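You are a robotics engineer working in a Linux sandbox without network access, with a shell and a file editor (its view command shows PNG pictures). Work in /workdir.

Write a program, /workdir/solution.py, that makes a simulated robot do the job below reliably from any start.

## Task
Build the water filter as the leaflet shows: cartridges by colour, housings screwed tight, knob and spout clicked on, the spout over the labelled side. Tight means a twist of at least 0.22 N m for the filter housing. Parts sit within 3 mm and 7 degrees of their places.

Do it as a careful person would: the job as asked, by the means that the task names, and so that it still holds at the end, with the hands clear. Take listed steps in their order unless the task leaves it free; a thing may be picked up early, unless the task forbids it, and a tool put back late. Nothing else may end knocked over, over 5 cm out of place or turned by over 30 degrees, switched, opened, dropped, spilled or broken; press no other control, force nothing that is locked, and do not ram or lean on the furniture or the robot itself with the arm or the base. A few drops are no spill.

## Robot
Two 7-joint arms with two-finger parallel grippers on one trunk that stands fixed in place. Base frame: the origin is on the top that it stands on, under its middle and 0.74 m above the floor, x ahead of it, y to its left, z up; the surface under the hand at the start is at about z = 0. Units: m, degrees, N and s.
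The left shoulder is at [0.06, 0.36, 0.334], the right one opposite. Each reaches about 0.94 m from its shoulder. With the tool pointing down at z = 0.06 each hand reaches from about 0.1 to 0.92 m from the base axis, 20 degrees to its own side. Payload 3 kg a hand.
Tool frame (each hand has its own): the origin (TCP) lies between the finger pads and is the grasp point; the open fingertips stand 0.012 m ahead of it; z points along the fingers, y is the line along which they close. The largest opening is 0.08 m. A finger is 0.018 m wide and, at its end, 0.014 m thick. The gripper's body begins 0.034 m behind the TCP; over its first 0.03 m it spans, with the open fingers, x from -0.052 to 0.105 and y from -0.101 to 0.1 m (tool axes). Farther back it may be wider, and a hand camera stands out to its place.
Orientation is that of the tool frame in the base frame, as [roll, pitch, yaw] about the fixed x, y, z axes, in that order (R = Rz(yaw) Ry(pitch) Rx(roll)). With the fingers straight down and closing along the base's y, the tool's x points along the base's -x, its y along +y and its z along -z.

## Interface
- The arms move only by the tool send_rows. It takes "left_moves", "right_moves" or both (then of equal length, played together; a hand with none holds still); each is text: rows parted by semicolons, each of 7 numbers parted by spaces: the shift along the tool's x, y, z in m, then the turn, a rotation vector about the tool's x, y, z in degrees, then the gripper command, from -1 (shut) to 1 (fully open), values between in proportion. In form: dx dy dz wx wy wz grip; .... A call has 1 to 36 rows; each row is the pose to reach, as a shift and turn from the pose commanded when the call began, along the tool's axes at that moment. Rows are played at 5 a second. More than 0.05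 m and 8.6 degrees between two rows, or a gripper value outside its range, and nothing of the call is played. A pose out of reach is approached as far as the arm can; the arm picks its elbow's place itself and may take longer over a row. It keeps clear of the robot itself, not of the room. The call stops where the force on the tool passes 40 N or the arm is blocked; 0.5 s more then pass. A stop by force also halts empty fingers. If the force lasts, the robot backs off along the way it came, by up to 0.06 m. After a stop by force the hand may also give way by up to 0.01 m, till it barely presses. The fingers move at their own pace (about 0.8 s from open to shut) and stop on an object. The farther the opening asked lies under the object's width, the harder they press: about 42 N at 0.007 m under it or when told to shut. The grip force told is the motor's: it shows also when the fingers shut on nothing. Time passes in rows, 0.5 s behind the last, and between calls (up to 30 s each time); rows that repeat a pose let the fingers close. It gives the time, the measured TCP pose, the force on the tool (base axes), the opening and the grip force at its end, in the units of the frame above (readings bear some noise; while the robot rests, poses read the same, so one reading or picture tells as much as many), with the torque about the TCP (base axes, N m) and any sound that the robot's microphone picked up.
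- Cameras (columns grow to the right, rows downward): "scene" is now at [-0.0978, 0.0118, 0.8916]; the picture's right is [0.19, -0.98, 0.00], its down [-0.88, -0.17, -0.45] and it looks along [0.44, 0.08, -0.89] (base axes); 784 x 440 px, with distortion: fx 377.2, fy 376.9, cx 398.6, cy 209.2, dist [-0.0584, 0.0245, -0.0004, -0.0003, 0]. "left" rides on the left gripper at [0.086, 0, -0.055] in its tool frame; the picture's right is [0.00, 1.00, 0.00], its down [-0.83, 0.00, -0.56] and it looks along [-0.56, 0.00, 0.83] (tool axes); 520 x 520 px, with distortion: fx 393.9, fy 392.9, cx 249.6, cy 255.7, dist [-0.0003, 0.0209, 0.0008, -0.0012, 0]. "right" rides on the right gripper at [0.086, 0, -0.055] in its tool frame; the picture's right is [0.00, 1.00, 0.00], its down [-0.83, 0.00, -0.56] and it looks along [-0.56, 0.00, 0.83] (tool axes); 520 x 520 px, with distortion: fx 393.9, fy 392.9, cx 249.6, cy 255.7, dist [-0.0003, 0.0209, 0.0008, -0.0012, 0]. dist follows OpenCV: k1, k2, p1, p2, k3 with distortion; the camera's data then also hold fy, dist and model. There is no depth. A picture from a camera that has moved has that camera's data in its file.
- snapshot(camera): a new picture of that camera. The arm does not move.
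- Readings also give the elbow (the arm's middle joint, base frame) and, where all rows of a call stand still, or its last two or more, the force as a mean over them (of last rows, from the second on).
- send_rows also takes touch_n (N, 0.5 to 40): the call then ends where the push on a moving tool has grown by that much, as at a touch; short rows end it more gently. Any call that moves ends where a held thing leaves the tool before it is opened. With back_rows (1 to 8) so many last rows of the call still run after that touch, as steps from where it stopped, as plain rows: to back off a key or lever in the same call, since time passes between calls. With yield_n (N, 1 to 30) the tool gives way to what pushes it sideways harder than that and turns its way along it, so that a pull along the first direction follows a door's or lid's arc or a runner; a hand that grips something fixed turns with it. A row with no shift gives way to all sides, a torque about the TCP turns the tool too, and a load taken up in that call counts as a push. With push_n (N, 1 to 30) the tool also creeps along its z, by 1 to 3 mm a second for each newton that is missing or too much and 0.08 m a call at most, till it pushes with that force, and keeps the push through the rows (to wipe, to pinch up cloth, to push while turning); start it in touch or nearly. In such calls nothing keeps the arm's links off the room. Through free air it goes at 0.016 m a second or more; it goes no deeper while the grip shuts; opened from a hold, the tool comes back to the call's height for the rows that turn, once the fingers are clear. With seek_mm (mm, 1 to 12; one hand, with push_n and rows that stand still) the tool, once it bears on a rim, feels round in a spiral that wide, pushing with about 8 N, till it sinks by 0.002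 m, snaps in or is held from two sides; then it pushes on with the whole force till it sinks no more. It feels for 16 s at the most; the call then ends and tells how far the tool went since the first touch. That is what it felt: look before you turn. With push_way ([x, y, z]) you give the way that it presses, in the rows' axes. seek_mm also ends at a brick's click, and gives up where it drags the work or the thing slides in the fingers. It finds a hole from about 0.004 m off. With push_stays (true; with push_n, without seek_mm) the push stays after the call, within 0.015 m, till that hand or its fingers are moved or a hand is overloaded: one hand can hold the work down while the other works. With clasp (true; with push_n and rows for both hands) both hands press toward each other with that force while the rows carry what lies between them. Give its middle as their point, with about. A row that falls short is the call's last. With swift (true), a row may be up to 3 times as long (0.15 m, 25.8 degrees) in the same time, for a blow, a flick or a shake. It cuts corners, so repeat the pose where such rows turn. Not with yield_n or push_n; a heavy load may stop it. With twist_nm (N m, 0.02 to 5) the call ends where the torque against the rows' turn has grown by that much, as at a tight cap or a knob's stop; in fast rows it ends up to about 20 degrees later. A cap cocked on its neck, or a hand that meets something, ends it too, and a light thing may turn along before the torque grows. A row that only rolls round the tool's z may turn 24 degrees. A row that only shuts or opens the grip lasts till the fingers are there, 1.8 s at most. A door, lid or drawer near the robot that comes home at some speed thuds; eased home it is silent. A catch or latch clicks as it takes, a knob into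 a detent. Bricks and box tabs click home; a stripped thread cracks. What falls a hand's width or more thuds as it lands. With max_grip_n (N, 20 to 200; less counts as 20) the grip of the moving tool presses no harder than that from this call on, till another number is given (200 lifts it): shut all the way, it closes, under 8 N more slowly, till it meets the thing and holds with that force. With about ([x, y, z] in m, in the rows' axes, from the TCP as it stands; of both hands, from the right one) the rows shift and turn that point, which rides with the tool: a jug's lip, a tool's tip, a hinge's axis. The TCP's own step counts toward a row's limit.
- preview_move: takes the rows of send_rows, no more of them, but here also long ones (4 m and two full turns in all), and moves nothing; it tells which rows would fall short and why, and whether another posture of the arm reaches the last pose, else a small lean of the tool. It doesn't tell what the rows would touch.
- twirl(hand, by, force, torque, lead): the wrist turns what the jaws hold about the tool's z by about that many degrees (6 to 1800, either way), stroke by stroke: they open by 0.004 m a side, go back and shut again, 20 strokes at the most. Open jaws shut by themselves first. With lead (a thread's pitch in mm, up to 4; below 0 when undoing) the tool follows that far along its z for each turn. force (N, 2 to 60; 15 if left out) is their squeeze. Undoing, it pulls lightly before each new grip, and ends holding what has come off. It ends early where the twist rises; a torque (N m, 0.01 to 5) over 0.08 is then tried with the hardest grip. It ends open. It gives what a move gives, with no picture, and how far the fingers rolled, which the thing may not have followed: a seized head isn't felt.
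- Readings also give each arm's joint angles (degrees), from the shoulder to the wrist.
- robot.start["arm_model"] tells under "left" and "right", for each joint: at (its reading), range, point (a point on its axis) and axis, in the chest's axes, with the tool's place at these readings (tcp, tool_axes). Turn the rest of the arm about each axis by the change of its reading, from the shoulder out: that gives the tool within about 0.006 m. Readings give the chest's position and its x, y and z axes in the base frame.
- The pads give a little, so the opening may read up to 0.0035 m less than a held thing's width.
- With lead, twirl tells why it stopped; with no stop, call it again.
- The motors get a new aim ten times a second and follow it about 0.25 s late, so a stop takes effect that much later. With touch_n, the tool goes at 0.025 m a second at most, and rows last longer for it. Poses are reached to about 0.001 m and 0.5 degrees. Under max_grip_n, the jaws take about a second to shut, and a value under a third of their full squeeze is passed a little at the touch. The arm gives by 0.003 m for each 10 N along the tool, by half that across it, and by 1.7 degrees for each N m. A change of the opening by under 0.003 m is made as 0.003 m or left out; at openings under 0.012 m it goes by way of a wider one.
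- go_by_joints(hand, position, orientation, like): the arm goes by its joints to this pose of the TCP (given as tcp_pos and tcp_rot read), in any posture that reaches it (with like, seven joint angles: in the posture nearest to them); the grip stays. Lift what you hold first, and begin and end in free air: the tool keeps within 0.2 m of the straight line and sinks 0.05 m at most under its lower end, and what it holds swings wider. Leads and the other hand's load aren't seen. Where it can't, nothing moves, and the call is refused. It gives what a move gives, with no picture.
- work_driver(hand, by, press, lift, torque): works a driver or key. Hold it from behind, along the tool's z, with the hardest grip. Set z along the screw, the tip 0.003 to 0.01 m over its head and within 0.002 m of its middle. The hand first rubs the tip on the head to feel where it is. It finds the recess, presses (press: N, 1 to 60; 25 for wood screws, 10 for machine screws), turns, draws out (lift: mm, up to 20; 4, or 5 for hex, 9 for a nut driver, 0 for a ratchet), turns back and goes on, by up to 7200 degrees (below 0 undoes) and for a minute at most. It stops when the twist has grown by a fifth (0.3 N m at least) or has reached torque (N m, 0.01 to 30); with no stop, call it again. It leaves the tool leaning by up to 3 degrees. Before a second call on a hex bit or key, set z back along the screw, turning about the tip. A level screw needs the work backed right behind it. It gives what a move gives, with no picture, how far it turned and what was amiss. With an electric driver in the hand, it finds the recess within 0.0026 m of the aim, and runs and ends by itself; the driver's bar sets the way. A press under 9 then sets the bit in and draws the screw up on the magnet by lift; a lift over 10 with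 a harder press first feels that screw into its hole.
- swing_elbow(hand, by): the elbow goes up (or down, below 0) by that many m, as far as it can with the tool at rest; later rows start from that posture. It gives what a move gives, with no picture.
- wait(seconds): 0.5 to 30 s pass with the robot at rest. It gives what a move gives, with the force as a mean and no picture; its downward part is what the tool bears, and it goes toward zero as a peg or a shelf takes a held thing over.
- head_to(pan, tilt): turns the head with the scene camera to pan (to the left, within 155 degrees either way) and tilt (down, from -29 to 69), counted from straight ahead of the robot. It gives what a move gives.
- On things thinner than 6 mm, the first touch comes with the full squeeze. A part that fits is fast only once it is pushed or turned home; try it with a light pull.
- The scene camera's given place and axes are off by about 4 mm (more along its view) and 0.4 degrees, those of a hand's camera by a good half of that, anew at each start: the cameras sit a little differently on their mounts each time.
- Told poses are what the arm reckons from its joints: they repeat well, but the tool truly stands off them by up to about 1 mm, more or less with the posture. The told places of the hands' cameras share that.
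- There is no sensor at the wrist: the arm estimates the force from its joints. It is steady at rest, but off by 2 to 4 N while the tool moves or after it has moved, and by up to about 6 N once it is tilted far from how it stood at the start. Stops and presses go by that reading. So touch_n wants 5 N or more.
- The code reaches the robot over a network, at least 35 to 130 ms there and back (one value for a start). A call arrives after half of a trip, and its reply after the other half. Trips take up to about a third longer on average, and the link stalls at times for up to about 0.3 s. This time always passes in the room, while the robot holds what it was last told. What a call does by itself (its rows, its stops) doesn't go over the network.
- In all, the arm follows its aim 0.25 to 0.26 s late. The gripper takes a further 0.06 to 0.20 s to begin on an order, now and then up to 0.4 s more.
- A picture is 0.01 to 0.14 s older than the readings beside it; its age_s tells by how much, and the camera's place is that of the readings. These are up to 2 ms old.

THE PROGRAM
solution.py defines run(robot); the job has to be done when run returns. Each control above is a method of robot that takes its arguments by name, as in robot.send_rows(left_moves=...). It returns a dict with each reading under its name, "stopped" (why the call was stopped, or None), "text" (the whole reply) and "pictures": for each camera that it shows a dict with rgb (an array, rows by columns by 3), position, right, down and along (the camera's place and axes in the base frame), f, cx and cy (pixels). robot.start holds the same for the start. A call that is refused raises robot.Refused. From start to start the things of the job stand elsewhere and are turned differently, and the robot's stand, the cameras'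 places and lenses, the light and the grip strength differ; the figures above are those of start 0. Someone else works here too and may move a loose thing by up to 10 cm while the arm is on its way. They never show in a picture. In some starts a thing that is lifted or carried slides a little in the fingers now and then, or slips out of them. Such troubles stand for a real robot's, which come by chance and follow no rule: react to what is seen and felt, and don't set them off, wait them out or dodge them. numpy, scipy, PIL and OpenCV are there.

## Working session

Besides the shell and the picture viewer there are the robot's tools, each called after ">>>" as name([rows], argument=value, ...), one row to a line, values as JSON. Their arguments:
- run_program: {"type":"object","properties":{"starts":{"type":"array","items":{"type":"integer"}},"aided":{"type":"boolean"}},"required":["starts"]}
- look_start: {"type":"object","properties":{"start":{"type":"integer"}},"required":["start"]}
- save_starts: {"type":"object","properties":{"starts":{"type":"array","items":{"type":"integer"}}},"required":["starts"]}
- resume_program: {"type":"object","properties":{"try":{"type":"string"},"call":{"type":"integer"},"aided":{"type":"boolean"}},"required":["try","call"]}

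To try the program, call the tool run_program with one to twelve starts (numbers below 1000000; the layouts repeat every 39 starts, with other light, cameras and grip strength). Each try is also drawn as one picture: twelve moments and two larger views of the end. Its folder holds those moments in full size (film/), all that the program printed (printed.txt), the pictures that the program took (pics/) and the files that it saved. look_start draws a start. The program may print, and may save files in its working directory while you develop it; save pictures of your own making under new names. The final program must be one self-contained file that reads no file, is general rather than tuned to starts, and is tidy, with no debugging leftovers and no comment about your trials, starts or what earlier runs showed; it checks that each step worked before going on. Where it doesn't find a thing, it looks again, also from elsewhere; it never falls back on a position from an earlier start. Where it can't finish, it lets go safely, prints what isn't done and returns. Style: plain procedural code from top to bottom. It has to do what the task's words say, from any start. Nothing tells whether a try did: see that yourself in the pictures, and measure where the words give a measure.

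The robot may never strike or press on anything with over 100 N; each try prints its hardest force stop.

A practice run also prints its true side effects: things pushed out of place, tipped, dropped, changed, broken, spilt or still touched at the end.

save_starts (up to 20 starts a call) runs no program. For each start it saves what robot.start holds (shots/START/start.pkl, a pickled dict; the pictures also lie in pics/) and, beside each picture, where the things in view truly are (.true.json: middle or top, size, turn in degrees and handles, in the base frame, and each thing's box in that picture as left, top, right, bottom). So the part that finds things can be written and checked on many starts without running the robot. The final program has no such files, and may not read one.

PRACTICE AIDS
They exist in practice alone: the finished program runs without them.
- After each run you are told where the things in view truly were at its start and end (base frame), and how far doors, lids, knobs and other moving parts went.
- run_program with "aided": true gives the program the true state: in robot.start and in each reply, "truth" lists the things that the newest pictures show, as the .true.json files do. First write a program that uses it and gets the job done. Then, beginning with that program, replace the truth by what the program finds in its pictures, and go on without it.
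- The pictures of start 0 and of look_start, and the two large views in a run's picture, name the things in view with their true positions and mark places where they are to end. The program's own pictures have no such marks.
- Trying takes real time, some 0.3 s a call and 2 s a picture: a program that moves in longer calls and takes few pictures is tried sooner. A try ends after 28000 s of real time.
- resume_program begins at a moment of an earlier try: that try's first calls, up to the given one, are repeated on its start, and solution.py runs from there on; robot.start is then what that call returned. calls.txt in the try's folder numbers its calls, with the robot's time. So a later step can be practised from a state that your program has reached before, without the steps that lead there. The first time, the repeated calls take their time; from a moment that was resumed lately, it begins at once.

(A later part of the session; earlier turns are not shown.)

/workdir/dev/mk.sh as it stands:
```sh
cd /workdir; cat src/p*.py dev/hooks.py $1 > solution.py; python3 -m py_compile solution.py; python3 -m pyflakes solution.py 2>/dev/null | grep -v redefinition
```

```bash
cd /workdir; cat src/p7.py; sed -n 1,250p src/p8.py
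```

```text
# ---------------------------------------------------------------------------------- looking round

LOOSE = ['leaflet', 'housing 1', 'housing 2', 'housing 3', 'blue cartridge', 'black cartridge',
         'beige cartridge', 'knob', 'board', 'ring 1', 'ring 2', 'ring 3', 'spout']


def travel(hand, posture):
    if abs(joints(hand) - posture).max() > 3:
        for waypoint in route(hand, posture):
            swing(hand, waypoint)


def refit(views, name, spread, least=0.33):
    """Measure a thing near where it is expected; tell whether it is there."""
    pose, share = best_fit(views, name, spread)
    if share > least:
        carry(name, pose)
    return share > least


def locate(views, name, spread):
    """Measure a thing that has to be where it is expected, if the pictures show that place."""
    thing = things[name]
    shown = sum(len(outline_points(view, thing['kind'], thing['pose'], solids_of(all_but(name)))[0])
                for view in views)
    if shown > (120 if name in HOLDERS else 30) and not refit(views, name, spread):
        if name not in HOLDERS:
            lose(name)
        raise Trouble(f'the {name} is not where it was')


def check_all(views):
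    """Find the base, and forget the loose things that are no longer where they were."""
    held = [state['load']['name']] if state['load'] else []
    hand_views = [view for view in views if view['camera'] != 'scene']
    for view in views:
        view.pop('free', None)
        hide(view, view['robot'] + solids_of(held))
    state['table'] = table_limits(views)
    if not ('base' in things and refit(hand_views, 'base', 0.003)):
        for [(pose, _)] in level_places(views, 'base'):
            things.setdefault('base', {'kind': 'base', 'pose': pose, 'on': None})
            carry('base', pose)
            if refit(hand_views, 'base', 0.006):
                break
        else:
            return False
    base = things['base']['pose']
    for view in views:
        if view['camera'] == 'scene':
            _, mount, _ = fit([view], 'base', base, base, np.zeros(6), solids_of(all_but('base')),
                              [0.003, 0.003, 0.004, 0.4, 0.4, 0.4])
            view['pose'] = view['pose'] @ mount
    for name in all_but('base', *riders('base'), *held):
        there = refit(views, name, 0.003, 0.45 if kind_of(name) in SIZE else 0.33)
        if not there and (kind_of(name) in MIDDLE or not state['begun']):
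            lose(name)
    if 'spout' not in things and not state['begun']:
        things.pop('board', None)
    return True


def find_all(views):
    """Search for the things whose places are not known; tell whether all were found."""
    for view in views:
        del view['free']
        hide(view, view['robot'] + solids_of(all_but('board', *riders('board'))))
    for name in LOOSE:
        if name not in things:
            find(views, name)
        if name in things:
            for view in views:
                hide(view, solids_of(riders(name) if name == 'board' else [name]))
    return all(name in things for name in LOOSE)


def survey():
    """Look over the table from above, and from the sides too if something is missing or has fallen."""
    for hand in sorted(HANDS, key=lambda hand: tool_pose(hand)[Z, 3]):
        travel(hand, OVERHEAD)
    views = [take_picture(camera) for camera in (*HANDS, 'scene')]
    if check_all(views) and set(state['lost']) <= set(things) and find_all(views):
        return
    for hand in HANDS:
        travel(OTHER[hand], PARKED)
        for posture in ASIDE:
            change = state['random'].uniform(-1, 1, 7) * [0, 0, 0, 0, 20, 20, 60]
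            travel(hand, posture + state['whim'] * change)
            views.append(take_picture(hand))
    if not check_all(views):
        raise Trouble('the base is not to be seen')
    find_all(views)
    note('survey', [name for name in LOOSE if name not in things], [(name, 0) for name in state['lost']])


def calibrate(hand):
    """Find how a hand's camera sits on its mount, from pictures of the base taken all round."""
    middle, views = things['base']['pose'][:3, 3], []
    travel(OTHER[hand], PARKED)
    for quarter, height in enumerate((0.3, 0.24, 0.3, 0.24)):
        tools = (shift(*middle) @ turn(Z, 90 * quarter + np.array([0, 25, -25]))
                 @ shift(0.67 * height - 0.073, 0, height) @ turn(X, 180))
        found = np.vstack([postures(hand, tool) for tool in tools])
        if len(found):
            found = found[arm_room(hand, found, surroundings(), PARKED) > 0.015]
        if len(found):
            travel(hand, found[strain(hand, found).argmin()])
            views.append(take_picture(hand))
    base = things['base']['pose']
    _, mount, share = fit(views, 'base', base, base, [0.004, 0.004, 0, 0, 0, 1], solids_of(all_but('base')),
                          [0.002, 0.002, 0.003, 0.25, 0.25, 0.25])
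    note('mount', hand, len(views), share, as_motion(mount))
    if share > 0.4:
        state['mount'][hand] = mount
    return views


def read_labels(views):
    """The colours of the labels, neck by neck."""
    def likeness(colour, x):
        label = apply(things['base']['pose'], grid(np.linspace(x - 0.01, x + 0.01, 5), -0.036, 0.036))
        return sum(sample(view, view['maps'][colour], label).sum() for view in views)

    return max(itertools.permutations(COLOURS), key=lambda order: sum(map(likeness, order, NECKS)))

# ---------------------------------------------------------------------------------- handling

THREAD, PITCH = 0.009, 0.003
WIDTHS = {'ring': (0.003, 0.008), 'cartridge': (0.032, 0.04), 'housing': (0.048, 0.06),
          'knob': (0.022, 0.03), 'spout': (0.006, 0.013)}


def go_to(site):
    hand = site['hand']
    travel(OTHER[hand], site['other'])
    travel(hand, site['above'])
    state['ceiling'][hand] = tool_pose(hand)[Z, 3]


def let_go():
    load, state['load'] = state['load'], None
    set_fingers(load['hand'], load['opening'])


def rise(hand):
    """Go straight up to where the hand came down from; a load that is caught is left behind."""
    load = state['load']
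    if tool_pose(hand)[Z, 3] < state['ceiling'][hand] - 0.005:
        if slide(hand, at_height(tool_pose(hand), state['ceiling'][hand]), 0.1):
            if load and load['hand'] == hand:
                let_go()
                lose(load['name'])
            raise Trouble('the hand met something on its way up')
    state['ceiling'][hand] = 0


def come_down(hand, goal, height, tip=np.zeros(3)):
    """Go sideways till over the goal, then straight down to this height over it."""
    reach(hand, at_height(goal, tool_pose(hand)[Z, 3]), tip=tip)
    if tool_pose(hand)[Z, 3] > goal[Z, 3] + height + 0.003:
        reach(hand, shift(z=height) @ goal, 0.08, tip=tip)


def approach(site):
    """Bring the fingers down to a thing, measuring it from above and from close by.

    Tells whether they got there; they do not if the thing lies otherwise than the site supposes.
    """
    hand, name = site['hand'], site['name']
    thing, shape, views = things[name], SKINS[kind_of(name)], []
    go_to(site)
    for spread in (0.005,) if in_holder(name) else (0.005, 0.002):
        views = views[:name in state['lost']] + [take_picture(hand)]
        if in_holder(name) and thing['on']:
            locate(views, thing['on'], 0.004)
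        locate(views, name, spread)
        if length(apply(thing['pose'], shape) - apply(site['pose'], shape)).max() > 0.014 - 1.4 * spread:
            rise(hand)
            return False
        goal = thing['pose'] @ site['grip']
        come_down(hand, goal, 0.05)
    slide(hand, shift(z=0.003) @ goal, 0.025, touch_n=8)
    note('down', hand, goal, name)
    if tool_pose(hand)[Z, 3] > goal[Z, 3] + 0.006:
        lose(name)
        raise Trouble(f'the fingers met something over the {name}')
    lower_to_touch(hand, goal, 8)
    return True


def shove(site):
    """Push a thing along with the shut fingers, and look where it went."""
    hand, aside = site['hand'], site['aside']
    set_fingers(hand, 0, max_grip_n=20)
    if approach(site):
        slide(hand, shift(*aside) @ tool_pose(hand), 0.025, touch_n=10)
        note('peek', hand, site['name'])
        slide(hand, shift(*-0.004 * aside / length(aside)) @ tool_pose(hand), 0.025)
        lose(site['name'])
        recover()


def pick(site):
    """Take a thing and lift it."""
    hand, name = site['hand'], site['name']
    thing, kind = things[name], kind_of(name)
    set_fingers(hand, OPENING[kind])
    if not approach(site):
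        return
    set_fingers(hand, 0, max_grip_n=20 if kind == 'ring' else 200)
    gap = reading(hand, 'finger_gap')
    note('grip', hand, name)
    if not WIDTHS[kind][0] < gap < WIDTHS[kind][1]:
        set_fingers(hand, OPENING[kind])
        lose(name)
        raise Trouble(f'the fingers missed the {name}')
    state['load'] = {'hand': hand, 'name': name, 'gap': gap, 'hold': site['hold'], 'tries': 0,
                     'opening': 0.012 if kind == 'ring' else OPENING[kind]}
    thing['on'] = None
    if in_holder(name):
        plug = thing['pose'] @ shift(z=0.01)
        upright = plug @ turn(Y, -SPOUT_LEAN - 0.5) @ inverse(plug) @ tool_pose(hand)
        slide(hand, upright, 0.015)
        slide(hand, shift(z=0.03) @ upright, 0.03)
    elif site['aside'].any():
        slide(hand, shift(*site['aside'][:2], 0.006) @ tool_pose(hand), 0.04)
    rise(hand)


def measure_load(view):
    """See how the thing sits in the fingers; tell whether it was made out."""
    load = state['load']
    name, tool = load['name'], tool_pose(load['hand'])
    kind = kind_of(name)
    pose, pivot, hiding = tool @ load['hold'], tool @ shift(z=0.005), solids_of(all_but(name))
    if kind == 'spout' and load['hold'][Z, Z] > -0.87:
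        return True
    if kind == 'spout':
        fits = [fit([view], 'collar', pivot @ turn(Y, angle) @ inverse(pivot) @ pose, pivot,
                    [0, 0.0005, 0, 0.5, 0.7, 0], hiding) for angle in (0, *np.arange(-19, 20, 2))]
    else:
        fits = [fit([view], kind, pose, pivot, [0.002 * more, 0.0005, 0.002 * more,
                                                4 if kind == 'ring' else 0.5, 2 * more, 0.5], hiding)
                for more in (1, 3)]
    pose, _, share = max(fits, key=lambda found: found[2] + 0.08 * (found is fits[0]))
    note('hold', name, pose, share, fits)
    if share > 0.33:
        load['hold'], things[name]['pose'] = inverse(tool) @ pose, pose
    return share > 0.33


def tool_goal(site, pose):
    """Where the tool has to go to give the load this pose, as it now sits in the fingers."""
    return pose @ site['grip'] @ site['hold'] @ inverse(state['load']['hold'])


def bring(site, place):
    """Carry the load over its place on the base, measuring both; gives the tool's goal."""
    hand, load = site['hand'], state['load']
    go_to(site)
    for spread in (0.005, 0.002):
        view = take_picture(hand)
        if not measure_load(view):
            raise Trouble(f'the {load["name"]} has turned in the fingers')
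        locate([view], 'base', spread)
        goal = tool_goal(site, things['base']['pose'] @ place)
        come_down(hand, goal, 0.032, load['hold'][:3, 3])
    return goal


def press(hand, force, rows, **options):
    play(hand, [np.zeros(6)] * rows, push_n=force, push_way=(-tool_pose(hand)[Z, :3]).tolist(), **options)


def settle(hand, goal):
    """Lower the load into its seat, feeling round for it if it lands on a rim."""
    for width in (0, 3, 6):
        if width:
            press(hand, 8, 4, seek_mm=width)
            note('seek', hand, 0)
            goal = at_height(tool_pose(hand), goal[Z, 3])
        if width or not slide(hand, shift(z=0.004) @ goal, 0.02, touch_n=7):
            slide(hand, shift(z=-0.008) @ goal, 0.01, touch_n=7)
        high = tool_pose(hand)[Z, 3] - goal[Z, 3]
        note('touch', hand, high)
        if high < 0.004:
            break
    if not -0.0065 < high < 0.004:
        raise Trouble(f'the {state["load"]["name"]} does not go into its seat')


def put_down(site):
    """Set the load down on the table, or the spout into a holder, to take it in another way."""
    hand, name, holder = site['hand'], site['name'], site.get('holder')
    go_to(site)
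    measured = measure_load(take_picture(hand))
    goal = tool_goal(site, site['pose'])
    come_down(hand, goal, 0.015 if measured and not holder else 0.03, state['load']['hold'][:3, 3])
    if holder:
        settle(hand, goal)
    else:
        lower_to_touch(hand, shift(z=-0.006) @ goal, 5)
    note('peek', hand, name)
    let_go()
    if holder and site['hold'][Z, Z] > -0.87:
        slide(hand, tool_pose(hand) @ shift(z=-0.03), 0.03)
    things[name].update(pose=site['pose'] @ turn(Y, SPOUT_LEAN * bool(holder)),
                        on='board' if holder == 'board' else None)
    state['lost'].pop(name, None)
    rise(hand)
    note('peek', hand, name)
    if not measured or tilt_of(site['pose']) > 5:
        lose(name)
        survey()


def click(hand):
    """Push the load home till it snaps."""
    for force in (22, 27, 30, 30):
        press(hand, force, 6)
        note('push', hand, force / 1000)
        if heard('snap', 'click'):
            return
    slide(hand, shift(z=-0.002) @ tool_pose(hand), 0.005)
    note('push', hand, 0)
    if not heard('snap', 'click'):
        raise Trouble(f'the {state["load"]["name"]} does not click home')


def mark_fitted(name, place):
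    things[name].update(pose=things['base']['pose'] @ place, on='base')
    state['lost'].pop(name, None)
    state['load'] = None


def fit_part(site, place):
    """Fit the load at its place on the base."""
    hand, name, load = site['hand'], site['name'], state['load']
    kind = kind_of(name)
    goal = bring(site, place)
    note('over', hand, name, place)
    if kind == 'ring':
        come_down(hand, goal, 0.018, load['hold'][:3, 3])
    else:
        settle(hand, shift(z={'cartridge': 0, 'housing': THREAD}.get(kind, 0.002)) @ goal)
    if kind in ('knob', 'spout'):
        click(hand)
    mark_fitted(name, place)
    if kind in ('knob', 'spout'):
        press(hand, 2, 5)
    set_fingers(hand, load['opening'])
    rise(hand)
    note('fitted', hand, name, place)


def put_aside(place):
    """Put the load down, upright if that can be done."""
    load = state['load']
    site = first_site(resting_site(load['hand'], load['name'], load['hold'], place, upright)
                      for upright in ((True, False) if load['tries'] < 5 else (False, True)))
    if site is NO_SITE:
        raise Trouble(f'there is no room to put the {load["name"]} down')
    put_down(site)


def take(names, place):
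    """Pick one of these things up: with the usual margins, with narrower ones, or after a shove."""
    for daring, plan, act in ((False, picking_site, pick), (True, picking_site, pick),
                              (True, shoving_site, shove)):
        state['daring'] = daring
        site = plan(names, place)
        if site is not NO_SITE:
            return act(site)
    raise Trouble('no hand can take the part' if names else 'the part is not to be seen')
```

```bash
cd /workdir; sed -n 251,500p src/p8.py; cat dev/hooks.py
```

```text
def install(names, place):
    """Get one of these things to a place on the base, by way of the table if need be; tell which."""
    for _ in range(14):
        load = state['load']
        if load:
            load['tries'] += 1
            site = NO_SITE
            if load['tries'] < 3:
                site = fitting_site(load['hand'], load['name'], place, load['hold'])
            if site is NO_SITE:
                load['tries'] = max(load['tries'], 3)
                put_aside(place)
            else:
                fit_part(site, place)
            continue
        known = [name for name in names if name in things]
        for name in known:
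            there = length((things[name]['pose'] - things['base']['pose'] @ place)[:2, 3]) < 0.02
            if there and (things[name]['on'] == 'base' or kind_of(name) == 'ring'):
                mark_fitted(name, place)
                return name
        loose = [name for name in known if things[name]['on'] != 'base']
        take(loose, place)
    raise Trouble('the part could not be brought to its place')


def high_side(view, name):
    """The direction in which a ring rides up on its neck, or None if it lies flat in its seat."""
    seat, hiding = things[name]['pose'], solids_of(all_but(name))
    flat = fit([view], 'ring', seat, seat, [0.001, 0.001, 0, 0, 0, 0], hiding)[2]
    fits = [fit([view], 'ring', shift(z=0.015) @ seat, seat, [0.004, 0.004, 0, 0, 0, 0], hiding)]
    for way, off in itertools.product(range(0, 360, 45), (0.001, 0.01)):
        low_side = seat @ turn(Z, way) @ shift(-0.026 - off)
        fits.append(fit([view], 'ring', low_side @ turn(Y, -17) @ shift(0.026), low_side,
                        [0.002, 0.001, 0, 2.5, 3, 0], hiding))
    pose, _, share = max(fits, key=lambda found: found[2])
    note('seat', name, pose, share, flat)
    if max(flat, share) < 0.5:
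        lose(name)
        raise Trouble(f'the {name} is not on its neck')
    if flat < min(share, 0.8):
        wall = apply(inverse(seat) @ pose, circles((0.026, 0)))
        high = wall[np.argmin(length(wall[:, :2]) - 0.3 * wall[:, Z])]
        return np.degrees(np.arctan2(high[Y], high[X]))


def seat_ring(name):
    """See that a ring lies flat round its neck; if not, centre it and press its high side down."""
    over = shift(z=FINGERTIP + 0.005) @ turn(X, 180)
    site = cheapest(best_site(hand, name, things[name]['pose'], over, on_base=True) for hand in HANDS)
    for _ in range(5):
        if site is NO_SITE:
            break
        go_to(site)
        view = take_picture(site['hand'])
        locate([view], 'base', 0.002)
        way = high_side(view, name)
        if way is None:
            return
        across = things[name]['pose'] @ turn(Z, way)
        site = cheapest(best_site(hand, name, across, over, turns=np.array([75, 90, 105, 255, 270, 285]),
                                  on_base=True) for hand in HANDS)
        if site is not NO_SITE:
            smooth_ring(site)
    raise Trouble(f'the {name} does not lie in its seat')


def smooth_ring(site):
    """Close the fingers round a ring, then run one of them down the neck on its high side."""
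    hand, name = site['hand'], site['name']
    before = things[name]['pose']
    set_fingers(hand, 0.08)
    go_to(site)
    locate([take_picture(hand)], 'base', 0.002)
    across = things[name]['pose'] @ inverse(before) @ site['pose']
    come_down(hand, across @ site['grip'], 0.03)
    lower_to_touch(hand, across @ shift(z=-0.0035) @ site['grip'])
    note('push', hand, 0)
    set_fingers(hand, 0.055, max_grip_n=20)
    note('push', hand, 0)
    set_fingers(hand, 0.062)
    for inward, height in ((0, 0.022), (0.01, 0.022), (0.009, 0.012), (0.006, 0.012)):
        slide(hand, across @ shift(-inward, 0, height) @ site['grip'], 0.03)
        note('push', hand, height)
    lower_to_touch(hand, across @ shift(-0.006) @ site['grip'], 10)
    note('push', hand, 0)
    rise(hand)


def twist(hand, axis, degrees, step, lead=0.0, **options):
    """Turn the tool about an upright axis, clockwise from above; tell how far it went."""
    start = tool_pose(hand)
    up, point = start[Z, :3], (inverse(start) @ axis)[:3, 3]
    angles = np.linspace(0, degrees, int(np.ceil(abs(degrees) / step)) + 1)[1:37]
    point = point - up * (point @ up)
    motions = [np.r_[-up * lead * angle / 360, -up * angle] for angle in angles]
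    stopped = play(hand, motions, about=point.tolist(), **options)
    done = -as_motion(tool_pose(hand) @ inverse(start))[5]
    return (done + 40 * np.sign(degrees)) % (360 * np.sign(degrees)) - 40 * np.sign(degrees), stopped


def screw(name):
    """Screw a housing down until it is tight."""
    site = screwing_site(name)
    if site['cost'] == np.inf:
        raise Trouble(f'no hand can turn the {name}')
    hand, housing = site['hand'], things[name]
    set_fingers(hand, OPENING['housing'])
    go_to(site)
    locate([take_picture(hand)], 'base', 0.004)
    housing.setdefault('turned', 0)
    step = 24 if site['hold'][Z, Z] < -0.99 else 8
    span = min(site['back'] + site['ahead'], 315, 36 * step)

    def grip_pose():
        return shift(z=max(THREAD - PITCH * housing['turned'] / 360, 0)) @ housing['pose'] @ site['grip']

    come_down(hand, grip_pose(), 0.03)
    if slide(hand, grip_pose(), 0.025, touch_n=8):
        raise Trouble(f'the fingers met something over the {name}')
    back = min(site['back'], span)
    first = housing['pose'] @ turn(Z, back) @ site['grip']
    for _ in range(25):
        twist(hand, housing['pose'], -back, step)
        reach(hand, at_height(first, grip_pose()[Z, 3]), within=0.001)
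        set_fingers(hand, 0, max_grip_n=25)
        if not WIDTHS['housing'][0] < reading(hand, 'finger_gap') < WIDTHS['housing'][1]:
            set_fingers(hand, OPENING['housing'])
            lose(name)
            raise Trouble(f'the {name} is not on its neck')
        back, stopped = 0, None
        while back < span - 10 and not stopped:
            fast = 360 * THREAD / PITCH - 45 - housing['turned']
            done, stopped = twist(hand, housing['pose'], min(span - back, fast if fast > 10 else 72),
                                  step if fast > 10 else 2, PITCH, twist_nm=0.7 if fast > 10 else 0.4)
            back, housing['turned'] = back + done, housing['turned'] + done
            note('twist', hand, name, done, stopped)
        tight = stopped and housing['turned'] > 1000
        if tight:
            twist(hand, housing['pose'], 3, 1)
            note('twist', hand, name, 0, 'more')
        set_fingers(hand, OPENING['housing'])
        if tight:
            return rise(hand)
    raise Trouble(f'the {name} does not get tight')


# ---------------------------------------------------------------------------------- the job

def recover():
    for hand in HANDS:
        if state['grip'][hand] == -1 and not (state['load'] and state['load']['hand'] == hand):
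            set_fingers(hand, min(reading(hand, 'finger_gap') + 0.014, 0.08))
        rise(hand)
    survey()


def persist(step, *arguments):
    """Try a step until it works, looking afresh after each trouble; tell whether it did."""
    for attempt in range(7):
        state['whim'], state['daring'] = 0.15 * min(attempt, 3), attempt > 2
        try:
            if attempt:
                recover()
            step(*arguments)
            return True
        except (Trouble, state['robot'].Refused) as trouble:
            print(f'Trouble: {trouble}')
    return False


def prepare():
    for hand in HANDS:
        if tool_pose(hand)[Z, 3] < 0.42:
            slide(hand, at_height(tool_pose(hand), 0.43))
    call('head_to', pan=0, tilt=63)
    survey()
    state['colours'] = read_labels([view for hand in HANDS for view in calibrate(hand)])
    note('colours', state['colours'])
    survey()
    state['begun'] = True


def do_ring(neck):
    seat_ring(install(['ring 1', 'ring 2', 'ring 3'], shift(NECKS[neck], 0, 0.037)))


def do_cartridge():
    """Fit one more cartridge, after a new look at the bare rings if something has fallen."""
    necks = {f'{colour} cartridge': neck for neck, colour in enumerate(state['colours'])}
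    places = {name: shift(NECKS[neck], 0, 0.037) for name, neck in necks.items()
              if name not in riders('base')}
    if state['shaken'] and (not state['load'] or state['load']['name'] not in places):
        for name in places:
            do_ring(necks[name])
        state['shaken'] = False
    if state['load']:
        install([state['load']['name']], places[state['load']['name']])
    elif places:
        within_reach = (name for name in places
                        if name in things and picking_site([name], places[name]) is not NO_SITE)
        name = next(within_reach, list(places)[0])
        install([name], places[name])


def do_housing(neck):
    screw(install(['housing 1', 'housing 2', 'housing 3'], shift(NECKS[neck], 0, 0.042)))


def withdraw():
    if state['load']:
        put_aside(None)
    for hand in sorted(HANDS, key=lambda hand: tool_pose(hand)[Z, 3]):
        travel(hand, PARKED)


STEPS = [('find the parts', prepare),
         *[(f'ring {neck + 1}', do_ring, neck) for neck in range(3)],
         *[(f'cartridge {count + 1}', do_cartridge) for count in range(3)],
         *[(f'tight housing {neck + 1}', do_housing, neck) for neck in range(3)],
         ('knob', install, ['knob'], shift(STEM, 0, 0.045)),
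         ('spout', install, ['spout'], shift(SOCKET, 0, 0.042) @ turn(Z, -90))]


def run(robot):
    things.clear()
    state.update(
        robot=robot,
        reply=robot.start,                      # the latest readings
        grip=dict.fromkeys(HANDS, 1.0),         # each hand's gripper command
        ceiling=dict.fromkeys(HANDS, 0),        # the height from which each hand came down
        load=None,                              # what is held, by which hand and how
        lost={},                                # the last places of parts that fell or were moved
        wood={},                                # the table's colour in each camera
        mount={},                               # the correction of each hand camera's place
        table=(1, -1, 1),                       # the table's far, right and left edges
        begun=False,                            # whether the first look round is over
        shaken=False,                           # whether something fell since the rings were checked
        whim=0,                                 # how far a repeated attempt strays from the best plan
        daring=False,                           # whether to plan with narrower margins
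        random=np.random.default_rng(0))
    steps = list(STEPS)
    while steps and persist(*steps[0][1:]):
        steps.pop(0)
    persist(withdraw)
    print('Not done: ' + ', '.join(step[0] for step in steps) if steps else 'The filter is built.')


# ================= dev hooks
import pickle, copy, traceback
np.set_printoptions(precision=4, suppress=True, linewidth=220)
LOG = []; DEV = {'calls': 0, 'truth': [], 'pic': 0}
KEY = {'leaflet': 'leaflet', 'base': 'filter base', 'board': 'board', 'ring': 'sealing ring', 'housing': 'housing', 'knob': 'knob', 'spout': 'spout', 'beige cartridge': 'sediment', 'black cartridge': 'carbon', 'blue cartridge': 'mineral'}
def log(*a):
    open('log.txt', 'a').write('%d t%.0f ' % (DEV['calls'], state['reply']['time']) + ' '.join(str(x) for x in a) + '\n')
def mm(v): return '[' + ' '.join('%.1f' % (1000 * x) for x in v) + ']'
def true_of(name, pose):
    kind = kind_of(name); c = (pose @ shift(z=SIZE.get(kind, (0, 0))[1] / 2))[:3, 3]
    if kind == 'spout': c = (pose @ shift(0.033, 0, 0.0825))[:3, 3]
    t = min([t for t in DEV['truth'] if KEY.get(name, KEY.get(kind)) in t['name']], key=lambda t: np.linalg.norm(c - t['centre']), default=None)
    return c, t
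def err(name, pose):
    c, t = true_of(name, pose)
    if t is None: return '?'
    yaw = np.degrees(np.arctan2(pose[1, 0], pose[0, 0])) if tilt_of(pose) < 45 else np.degrees(np.arctan2(pose[1, 2], pose[0, 2]))
    return 'err' + mm(c - t['centre']) + ' yaw %.1f/%s tilt %.1f/%s' % (yaw, t['yaw'], tilt_of(pose), t['tilt'])
class Spy:
    def __init__(s, robot): s.r = robot; s.start = robot.start; s.Refused = robot.Refused
    def __getattr__(s, control):
        def go(**a):
            DEV['calls'] += 1
            r = getattr(s.r, control)(**a)
            if control == 'snapshot':
                DEV['truth'] = r.get('truth') or []
                p = dict(r['pictures'][a['camera']]); p['png'] = cv2.imencode('.png', p.pop('rgb'))[1]
                pickle.dump(dict(p, truth=r.get('truth'), reply={k: v for k, v in state['reply'].items() if k not in ('pictures', 'truth')}, cam=a['camera'], things=things,
                                 state={k: v for k, v in state.items() if k not in ('robot', 'reply')}), open('c%04d.pkl' % DEV['calls'], 'wb'))
            else:
                extra = [l[:200] for l in r['text'].split('\n') if l and not l.startswith(('time', 'left_', 'right_', 'chest', 'head pan', 'left joint', 'right joint', 'stops so'))]
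                if extra: log('   >>', control, extra)
            return r
        return go
def feel(h):
    r = state['reply']; return 'z %.4f F %s M %s gap %s %s' % (r[h + '_tcp_pos'][2], r[h + '_ft_force'], r[h + '_moment'], r[h + '_finger_gap'], r[h + '_grip_force'])
def note(what, *a):
    if what == 'find': log(what, a[0], '%.2f' % a[1])
    elif what == 'fit': log(what, a[0], *['| %.2f %s' % (f[2], err(a[0], f[0])) for f in a[1]])
    elif what == 'hold': log(what, a[0], '%.2f %.2f' % (a[3][0][2], a[3][1][2]), err(a[0], a[1]), 'change', (as_motion(inverse(tool_pose(state['load']['hand'])) @ a[1] @ inverse(state['load']['hold'])) * [1e3, 1e3, 1e3, 1, 1, 1]).round(1))
    elif what == 'seat': log(what, a[0], 'tilted %.2f flat %.2f' % (a[2], a[3]), err(a[0], a[1]))
    elif what == 'peek':
        if 'truth' in state['robot'].start:
            state['robot'].snapshot(camera=a[0]); t = true_of(a[1], things[a[1]]['pose'])[1]; log(what, t and (t['centre'], t['tilt']), tool_pose(a[0])[:3, 3], feel(a[0]), joints(a[0]).round())
    elif what == 'down': log(what, mm(tool_pose(a[0])[:3, 3] - a[1][:3, 3]), feel(a[0]))
    elif what == 'survey': log(what, a[0], [(n, things[n]['pose'][:3, 3].round(3).tolist(), round(tilt_of(things[n]['pose']))) for n in state['lost'] if n in things])
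    elif what in ('grip', 'touch', 'seek', 'push'): log(what, a[0], a[1] if isinstance(a[1], str) else '%.1f' % (1000 * a[1]), feel(a[0]))
    elif what == 'twist': log(what, '%.0f' % a[2], 'sum %.0f' % things[a[1]]['turned'], str(a[3])[:12], feel(a[0]), joints(a[0]).round())
    elif what in ('over', 'fitted'):
        if 'truth' in state['robot'].start:
            state['robot'].snapshot(camera=a[0]); c, t = true_of(a[1], things[a[1]]['pose']); b = true_of('base', things['base']['pose'])[1]
            if t and b:
                B = shift(*b['centre'][:2]) @ things['base']['pose'] @ inverse(things['base']['pose']) @ turn(Z, np.degrees(np.arctan2(things['base']['pose'][1, 0], things['base']['pose'][0, 0])))
                log(what, a[1], 'true offset', mm(np.array(t['centre']) - true_of(a[1], B @ a[2])[0]), 'tilt', t['tilt'], 'yaw', t['yaw'])
    else: log(what, *a)
_go_to = go_to
def go_to(site):
    log('SITE', site['hand'], site['name'], 'cost %.2f' % site['cost'], ('lean %d' % np.degrees(np.arctan2(site['hold'][0, 2], -site['hold'][2, 2])) if site['hold'] is not None else 'SHOVE'), 'aside' + mm(site['aside']) if site['aside'].any() else '', 'daring' * state['daring'], site['pose'][:3, 3], site['above'].round(), site['back'], site['ahead']); _go_to(site)
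_print = print
def print(*a): log('PRINT', *a); _print(*a)
_run = run
def run(robot):
    try: _run(Spy(robot))
    except Exception: print(traceback.format_exc()[-600:])
    _print('calls', DEV['calls'], 'time', state['reply']['time'], 'cpu', round(time.process_time()))
```

```bash
cd /workdir; ls runs/031_start202 | head; grep -n "" runs/031_start202/calls.txt | sed -n 335,440p | cut -c1-220
```

```text
calls.txt
film
film.png
pics
printed.txt
solution.py
335:335 552.7 s snapshot
336:336 555.3 s send_rows
337:337 557.3 s go_by_joints
338:338 560.0 s go_by_joints
339:339 562.6 s go_by_joints
340:340 562.9 s snapshot
341:341 564.0 s send_rows
342:342 565.0 s send_rows
343:343 565.8 s send_rows
344:344 566.6 s send_rows
345:345 567.4 s send_rows
346:346 570.0 s go_by_joints
347:347 572.7 s go_by_joints
348:348 574.7 s go_by_joints
349:349 575.0 s snapshot
350:350 575.4 s snapshot
351:351 575.7 s snapshot
352:352 578.0 s send_rows
353:353 580.2 s go_by_joints
354:354 582.9 s go_by_joints
355:355 585.5 s go_by_joints
356:356 585.8 s snapshot
357:357 586.8 s send_rows
358:358 587.8 s send_rows
359:359 588.6 s send_rows
360:360 589.4 s send_rows
361:361 590.2 s send_rows
362:362 592.8 s go_by_joints
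363:363 595.7 s go_by_joints
364:364 597.8 s go_by_joints
365:365 598.1 s snapshot
366:366 598.4 s snapshot
367:367 598.7 s snapshot
368:368 601.1 s send_rows
369:369 603.2 s go_by_joints
370:370 605.8 s go_by_joints
371:371 608.5 s go_by_joints
372:372 608.8 s snapshot
373:373 609.8 s send_rows
374:374 610.8 s send_rows
375:375 611.6 s send_rows
376:376 612.4 s send_rows
377:377 613.2 s send_rows
378:378 615.9 s go_by_joints
379:379 618.5 s go_by_joints
380:380 620.6 s go_by_joints
381:381 620.9 s snapshot
382:382 621.2 s snapshot
383:383 621.6 s snapshot
384:384 623.8 s send_rows
385:385 625.9 s go_by_joints
386:386 628.5 s go_by_joints
387:387 631.1 s go_by_joints
388:388 631.5 s snapshot
389:389 632.4 s send_rows
390:390 633.9 s send_rows
391:391 634.3 s snapshot
392:392 635.2 s send_rows
393:393 636.0 s send_rows
394:394 637.0 s send_rows
395:395 639.6 s go_by_joints
396:396 642.3 s go_by_joints
397:397 644.5 s go_by_joints
398:398 644.8 s snapshot
399:399 645.1 s snapshot
400:400 645.5 s snapshot
401:401 648.0 s go_by_joints
402:402 649.5 s go_by_joints
403:403 649.8 s snapshot
404:404 652.0 s go_by_joints
405:405 652.3 s snapshot
406:406 655.7 s go_by_joints
407:407 657.7 s go_by_joints
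408:408 658.0 s snapshot
409:409 661.2 s go_by_joints
410:410 661.5 s snapshot
411:411 681.6 s send_rows
412:412 683.4 s go_by_joints
413:413 685.9 s go_by_joints
414:414 687.7 s go_by_joints
415:415 688.0 s snapshot
416:416 689.3 s send_rows
417:417 690.3 s send_rows
418:418 691.1 s send_rows
419:419 691.9 s send_rows
420:420 692.7 s send_rows
421:421 695.4 s go_by_joints
422:422 698.0 s go_by_joints
423:423 700.1 s go_by_joints
424:424 700.4 s snapshot
425:425 700.7 s snapshot
426:426 701.1 s snapshot
427:427 703.5 s send_rows
428:428 705.5 s go_by_joints
429:429 708.1 s go_by_joints
430:430 710.8 s go_by_joints
431:431 711.1 s snapshot
432:432 712.2 s send_rows
433:433 713.2 s send_rows
434:434 714.0 s send_rows
435:435 714.8 s send_rows
436:436 717.4 s go_by_joints
437:437 719.9 s go_by_joints
```

View /workdir/runs/031_start208/film.png

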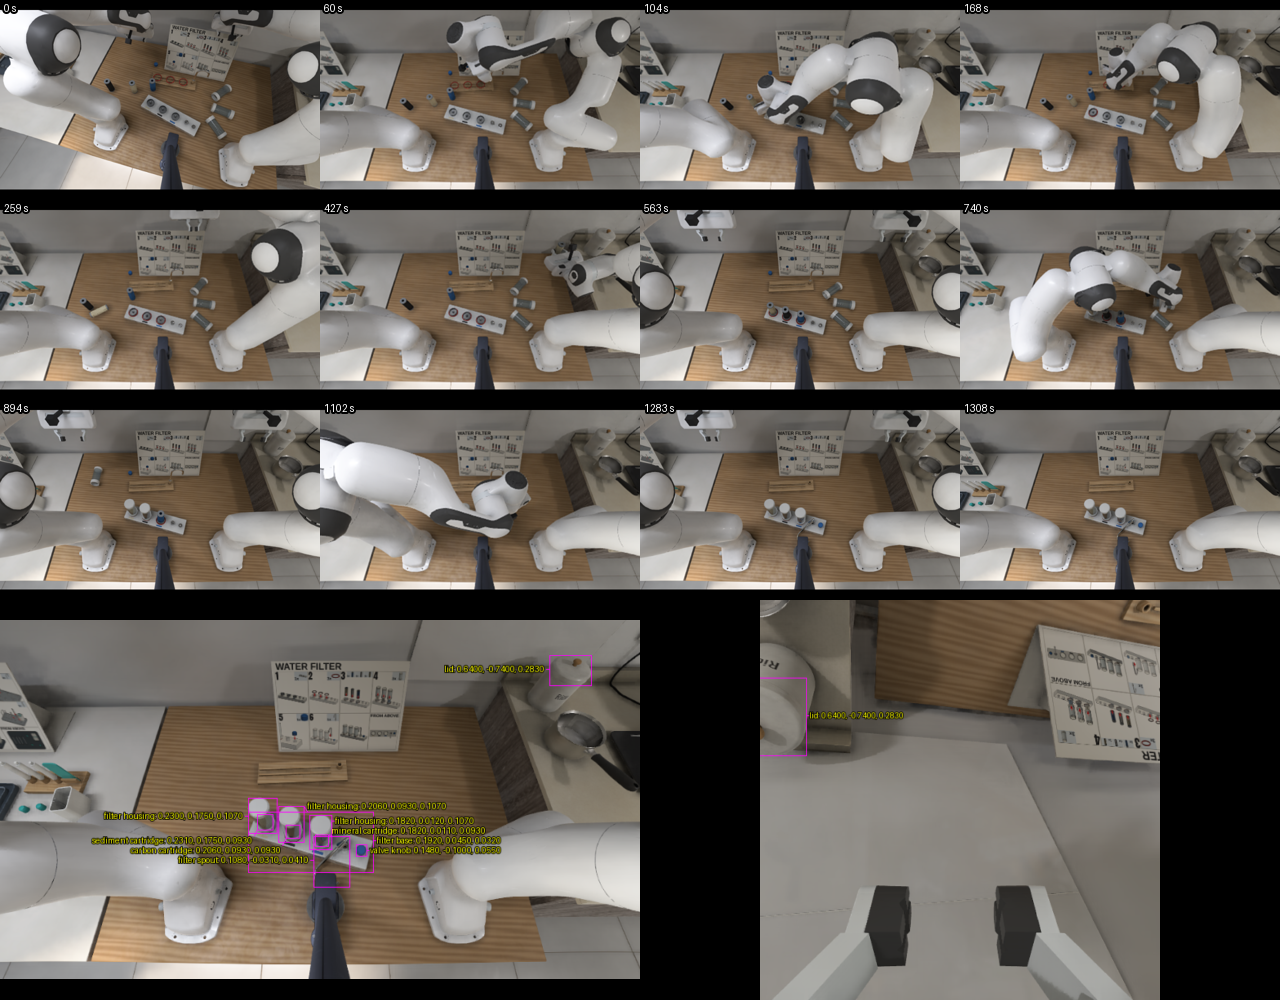

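```bash
cd /workdir; sh dev/mk.sh; tail -3 solution.py | cut -c1-100; cat dev/off.py; cat dev/ed.py
```

```text
    try: _run(Spy(robot))
    except Exception: print(traceback.format_exc()[-600:])
    _print('calls', DEV['calls'], 'time', state['reply']['time'], 'cpu', round(time.process_time()))
import sys,pickle,glob,types,numpy as np,cv2
np.set_printoptions(precision=4,suppress=True,linewidth=220)
def build(parts=None):
    src=''.join(open(f).read() for f in sorted(glob.glob('/workdir/src/p*.py')))
    m=types.ModuleType('sol'); exec(compile(src,'sol','exec'),m.__dict__); m.note=lambda *a:None; m.time=types.SimpleNamespace(sleep=lambda s:0); return m
def load(f):
    p=pickle.load(open(f,'rb'))
    if 'png' in p: p['rgb']=cv2.imdecode(p['png'],1)
    return p
def reset(m):
    m.state.clear(); m.things.clear(); m.state.update(wood={},mount={},random=np.random.default_rng(0),load=None,lost={})
def view(m,p,cam=None):
    cam=cam or p.get('cam','right')
    class R:
        def snapshot(s,camera): return dict(p.get('reply',{}),pictures={camera:p})
    m.state['robot']=R()
    if 'reply' not in p:
        old=m.robot_solids
        if 'tool' in p:
            T=np.eye(4); T[:3,3],T[:3,:3]=p['tool']; m.robot_solids=lambda c:m.placed(T,m.fingers(p['gap']))
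        else: m.robot_solids=lambda c:[]
        m.state['wood'].setdefault(cam,np.array([.55,.05,4.6]))
        v=m.take_picture(cam); m.robot_solids=old
    else: m.state['reply']=p['reply']; v=m.take_picture(cam)
    v['rgb']=p['rgb']; v['truth']=p.get('truth'); return v
def overlay(m,v,items,sc=2,crop=True,hiding=[]):
    im=cv2.resize(v['rgb'][:,:,::-1],None,fx=sc,fy=sc,interpolation=cv2.INTER_CUBIC); U=[]
    for kind,T in items:
        P,N=m.outline_points(v,kind,T,hiding); uv=(m.project(v,m.apply(T,P))+.5)*sc-.5; U.append(uv)
        for q in uv: cv2.circle(im,(int(round(q[0])),int(round(q[1]))),1 if sc>2 else 0,(0,255,0),-1)
    U=np.vstack(U)
    if crop and len(U):
        a=(U.min(0)-25).clip(0).astype(int); b=(U.max(0)+25).astype(int); im=im[a[1]:b[1],a[0]:b[0]]
    return im
def sheet(ims,out,W=1600):
    rows=[];cur=[];w=0
    for i in ims:
        if w+i.shape[1]>W and cur: rows.append(cur);cur=[];w=0
        cur.append(i[:,:W]);w+=i.shape[1]
    rows.append(cur); R=[]
    for r in rows:
        H=max(i.shape[0] for i in r); x=np.hstack([cv2.copyMakeBorder(i,0,H-i.shape[0],0,0,0) for i in r]); R.append(cv2.copyMakeBorder(x,0,0,0,max(0,W-x.shape[1]),0)[:,:W])
    cv2.imwrite(out,np.vstack(R))
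import copy,json
def replay(m,f,mount=None):
    """restore things and state as they were at this picture"""
    p=load(f); m.state.clear(); m.state.update(copy.deepcopy(p['state'])); m.things.clear(); m.things.update(copy.deepcopy(p['things'])); m.state['reply']=p['reply']; m.state.setdefault('lost',{}); m.state.setdefault('daring',0); m.state.setdefault('begun',True)
    if mount is not None: m.state['mount']=mount
    class R:
        def snapshot(s,camera): return dict(pictures={camera:p})
    m.state['robot']=R(); v=m.take_picture(p['cam']); v['rgb']=p['rgb']; v['truth']=p.get('truth'); return v
def C(run,n): return f'/workdir/runs/{run}/c{n:04d}.pkl'
def sub(f,a,b,n=1):
    f='/workdir/src/'+f+'.py'; s=open(f).read(); assert s.count(a)>=1,(f,a); open(f,'w').write(s.replace(a,b) if n==0 else s.replace(a,b,n))
def cut(f,a,b,new):
    f='/workdir/src/'+f+'.py'; s=open(f).read(); i=s.index(a); j=s.index(b,i) if b else len(s); open(f,'w').write(s[:i]+new+s[j:])
```

>>> run_program(starts=[202,208,203], aided=true)

```text
start 202: the program ran to its end; ended at 1024 s after 596 calls; force stops 0; side effects: none; picture: runs/032_start202/film.png
truly, at the start (base frame, m): filter base middle [0.208, 0.05, 0.032], turned -102.0 degrees; sealing ring middle [0.371, 0.185, 0.023], turned -94.0 degrees; sediment cartridge middle [0.251, 0.381, 0.056], turned -48.0 degrees; sealing ring middle [0.365, 0.098, 0.023], turned -94.0 degrees; carbon cartridge middle [0.335, 0.323, 0.056], turned -98.0 degrees; sealing ring middle [0.358, 0.012, 0.023], turned -94.0 degrees; mineral cartridge middle [0.227, 0.29, 0.056], turned -83.0 degrees; filter housing middle [0.205, -0.265, 0.028], turned -107.0 degrees; filter housing middle [0.31, -0.31, 0.028],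 turned 90.0 degrees; filter housing middle [0.552, -0.239, 0.028], turned -53.0 degrees; valve knob middle [0.399, 0.296, 0.01], turned -176.0 degrees; filter spout middle [0.36, -0.087, 0.095], turned -4.0 degrees; filter leaflet middle [0.574, 0.148, 0.133], turned -77.0 degrees; ribbed parts board middle [0.363, 0.075, 0.016], turned -94.0 degrees
truly, at the end (base frame, m): filter base middle [0.207, 0.05, 0.032], turned -102.0 degrees; sealing ring middle [0.236, 0.181, 0.04], turned -89.0 degrees; sediment cartridge middle [0.236, 0.181, 0.093], turned -75.0 degrees; sealing ring middle [0.218, 0.098, 0.04], turned -106.0 degrees; carbon cartridge middle [0.218, 0.099, 0.093], turned -35.0 degrees; sealing ring middle [0.2, 0.015, 0.039], turned -106.0 degrees; mineral cartridge middle [0.2, 0.016, 0.093], turned -95.0 degrees; filter housing middle [0.2, 0.015, 0.107], turned 133.0 degrees; filter housing middle [0.218, 0.099, 0.107], turned -154.0 degrees; filter housing middle [0.236, 0.182, 0.107], turned 167.0 degrees; valve knob middle [0.175, -0.099, 0.055], turned 22.0 degrees; filter spout middle [0.152, -0.046, 0.124], turned -102.0 degrees; lid middle [0.69, -0.69, 0.283], turned -90.0 degrees
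Trouble: the housing 3 is not where it was
Trouble: the fingers met something over the housing 2
Trouble: the hand fell short of its goal
Trouble: the fingers met something over the housing 2
The filter is built.
calls 596 time 1023.8 cpu 131

start 208: the program ran to its end; ended at 939 s after 580 calls; force stops 0; side effects: none; picture: runs/032_start208/film.png
truly, at the start (base frame, m): filter base middle [0.193, 0.046, 0.032], turned -106.0 degrees; sealing ring middle [0.428, 0.187, 0.023], turned -87.0 degrees; sediment cartridge middle [0.3, 0.308, 0.056], turned 86.0 degrees; sealing ring middle [0.432, 0.1, 0.023], turned -87.0 degrees; carbon cartridge middle [0.273, 0.458, 0.056], turned 1.0 degrees; sealing ring middle [0.436, 0.013, 0.023], turned -87.0 degrees; mineral cartridge middle [0.344, 0.195, 0.056], turned -32.0 degrees; filter housing middle [0.184, -0.229, 0.028], turned 140.0 degrees; filter housing middle [0.293, -0.255, 0.028], turned 80.0 degrees; filter housing middle [0.42, -0.242, 0.028], turned -41.0 degrees; valve knob middle [0.538, 0.23, 0.01], turned 76.0 degrees; filter spout middle [0.451, -0.084, 0.095], turned 3.0 degrees; filter leaflet middle [0.615, -0.046, 0.133], turned -90.0 degrees; ribbed parts board middle [0.433, 0.077, 0.016], turned -87.0 degrees
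truly, at the end (base frame, m): filter base middle [0.191, 0.046, 0.032], turned -106.0 degrees; sealing ring middle [0.228, 0.176, 0.04], turned -73.0 degrees; sediment cartridge middle [0.229, 0.177, 0.093], turned 55.0 degrees; sealing ring middle [0.181, 0.013, 0.04], turned 144.0 degrees; carbon cartridge middle [0.205, 0.094, 0.093], turned -134.0 degrees; sealing ring middle [0.205, 0.094, 0.04], turned -34.0 degrees; mineral cartridge middle [0.18, 0.012, 0.093], turned -78.0 degrees; filter housing middle [0.181, 0.013, 0.107], turned 65.0 degrees; filter housing middle [0.205, 0.094, 0.107], turned 23.0 degrees; filter housing middle [0.228, 0.176, 0.107], turned 67.0 degrees; valve knob middle [0.148, -0.1, 0.055], turned -33.0 degrees; filter spout middle [0.129, -0.045, 0.124], turned -107.0 degrees; lid middle [0.64, -0.74, 0.283], turned -90.0 degrees
Trouble: the ring 3 left the fingers
The filter is built.
calls 580 time 938.8 cpu 87

start 203: the program ran to its end; ended at 813 s after 515 calls; force stops 0; side effects: none; picture: runs/032_start203/film.png
truly, at the start (base frame, m): filter base middle [0.251, 0.091, 0.032], turned 49.0 degrees; sealing ring middle [0.481, 0.206, 0.023], turned -92.0 degrees; sediment cartridge middle [0.362, 0.308, 0.056], turned 48.0 degrees; sealing ring middle [0.478, 0.119, 0.023], turned -92.0 degrees; carbon cartridge middle [0.474, 0.51, 0.056], turned 154.0 degrees; sealing ring middle [0.474, 0.032, 0.023], turned -92.0 degrees; mineral cartridge middle [0.255, 0.35, 0.056], turned -122.0 degrees; filter housing middle [0.356, -0.208, 0.028], turned -106.0 degrees; filter housing middle [0.122, -0.178, 0.028], turned -29.0 degrees; filter housing middle [0.494, -0.194, 0.028], turned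 -172.0 degrees; valve knob middle [0.433, 0.334, 0.01], turned -6.0 degrees; filter spout middle [0.481, -0.066, 0.095], turned -2.0 degrees; filter leaflet middle [0.661, 0.078, 0.133], turned -89.0 degrees; ribbed parts board middle [0.477, 0.096, 0.016], turned -92.0 degrees
truly, at the end (base frame, m): filter base middle [0.249, 0.09, 0.032], turned 49.0 degrees; sealing ring middle [0.161, -0.013, 0.04], turned -113.0 degrees; sediment cartridge middle [0.16, -0.012, 0.093], turned 37.0 degrees; sealing ring middle [0.273, 0.117, 0.04], turned -144.0 degrees; carbon cartridge middle [0.217, 0.052, 0.093], turned 84.0 degrees; sealing ring middle [0.217, 0.051, 0.04], turned -144.0 degrees; mineral cartridge middle [0.273, 0.116, 0.093], turned -88.0 degrees; filter housing middle [0.272, 0.116, 0.107], turned -51.0 degrees; filter housing middle [0.161, -0.013, 0.107], turned -133.0 degrees; filter housing middle [0.216, 0.052, 0.107], turned -82.0 degrees; valve knob middle [0.348, 0.205, 0.055], turned -62.0 degrees; filter spout middle [0.343, 0.147, 0.124], turned 49.0 degrees; lid middle [0.69, -0.69, 0.283], turned -90.0 degrees
Trouble: the ring 1 left the fingers
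The filter is built.
calls 515 time 813.1 cpu 63
```

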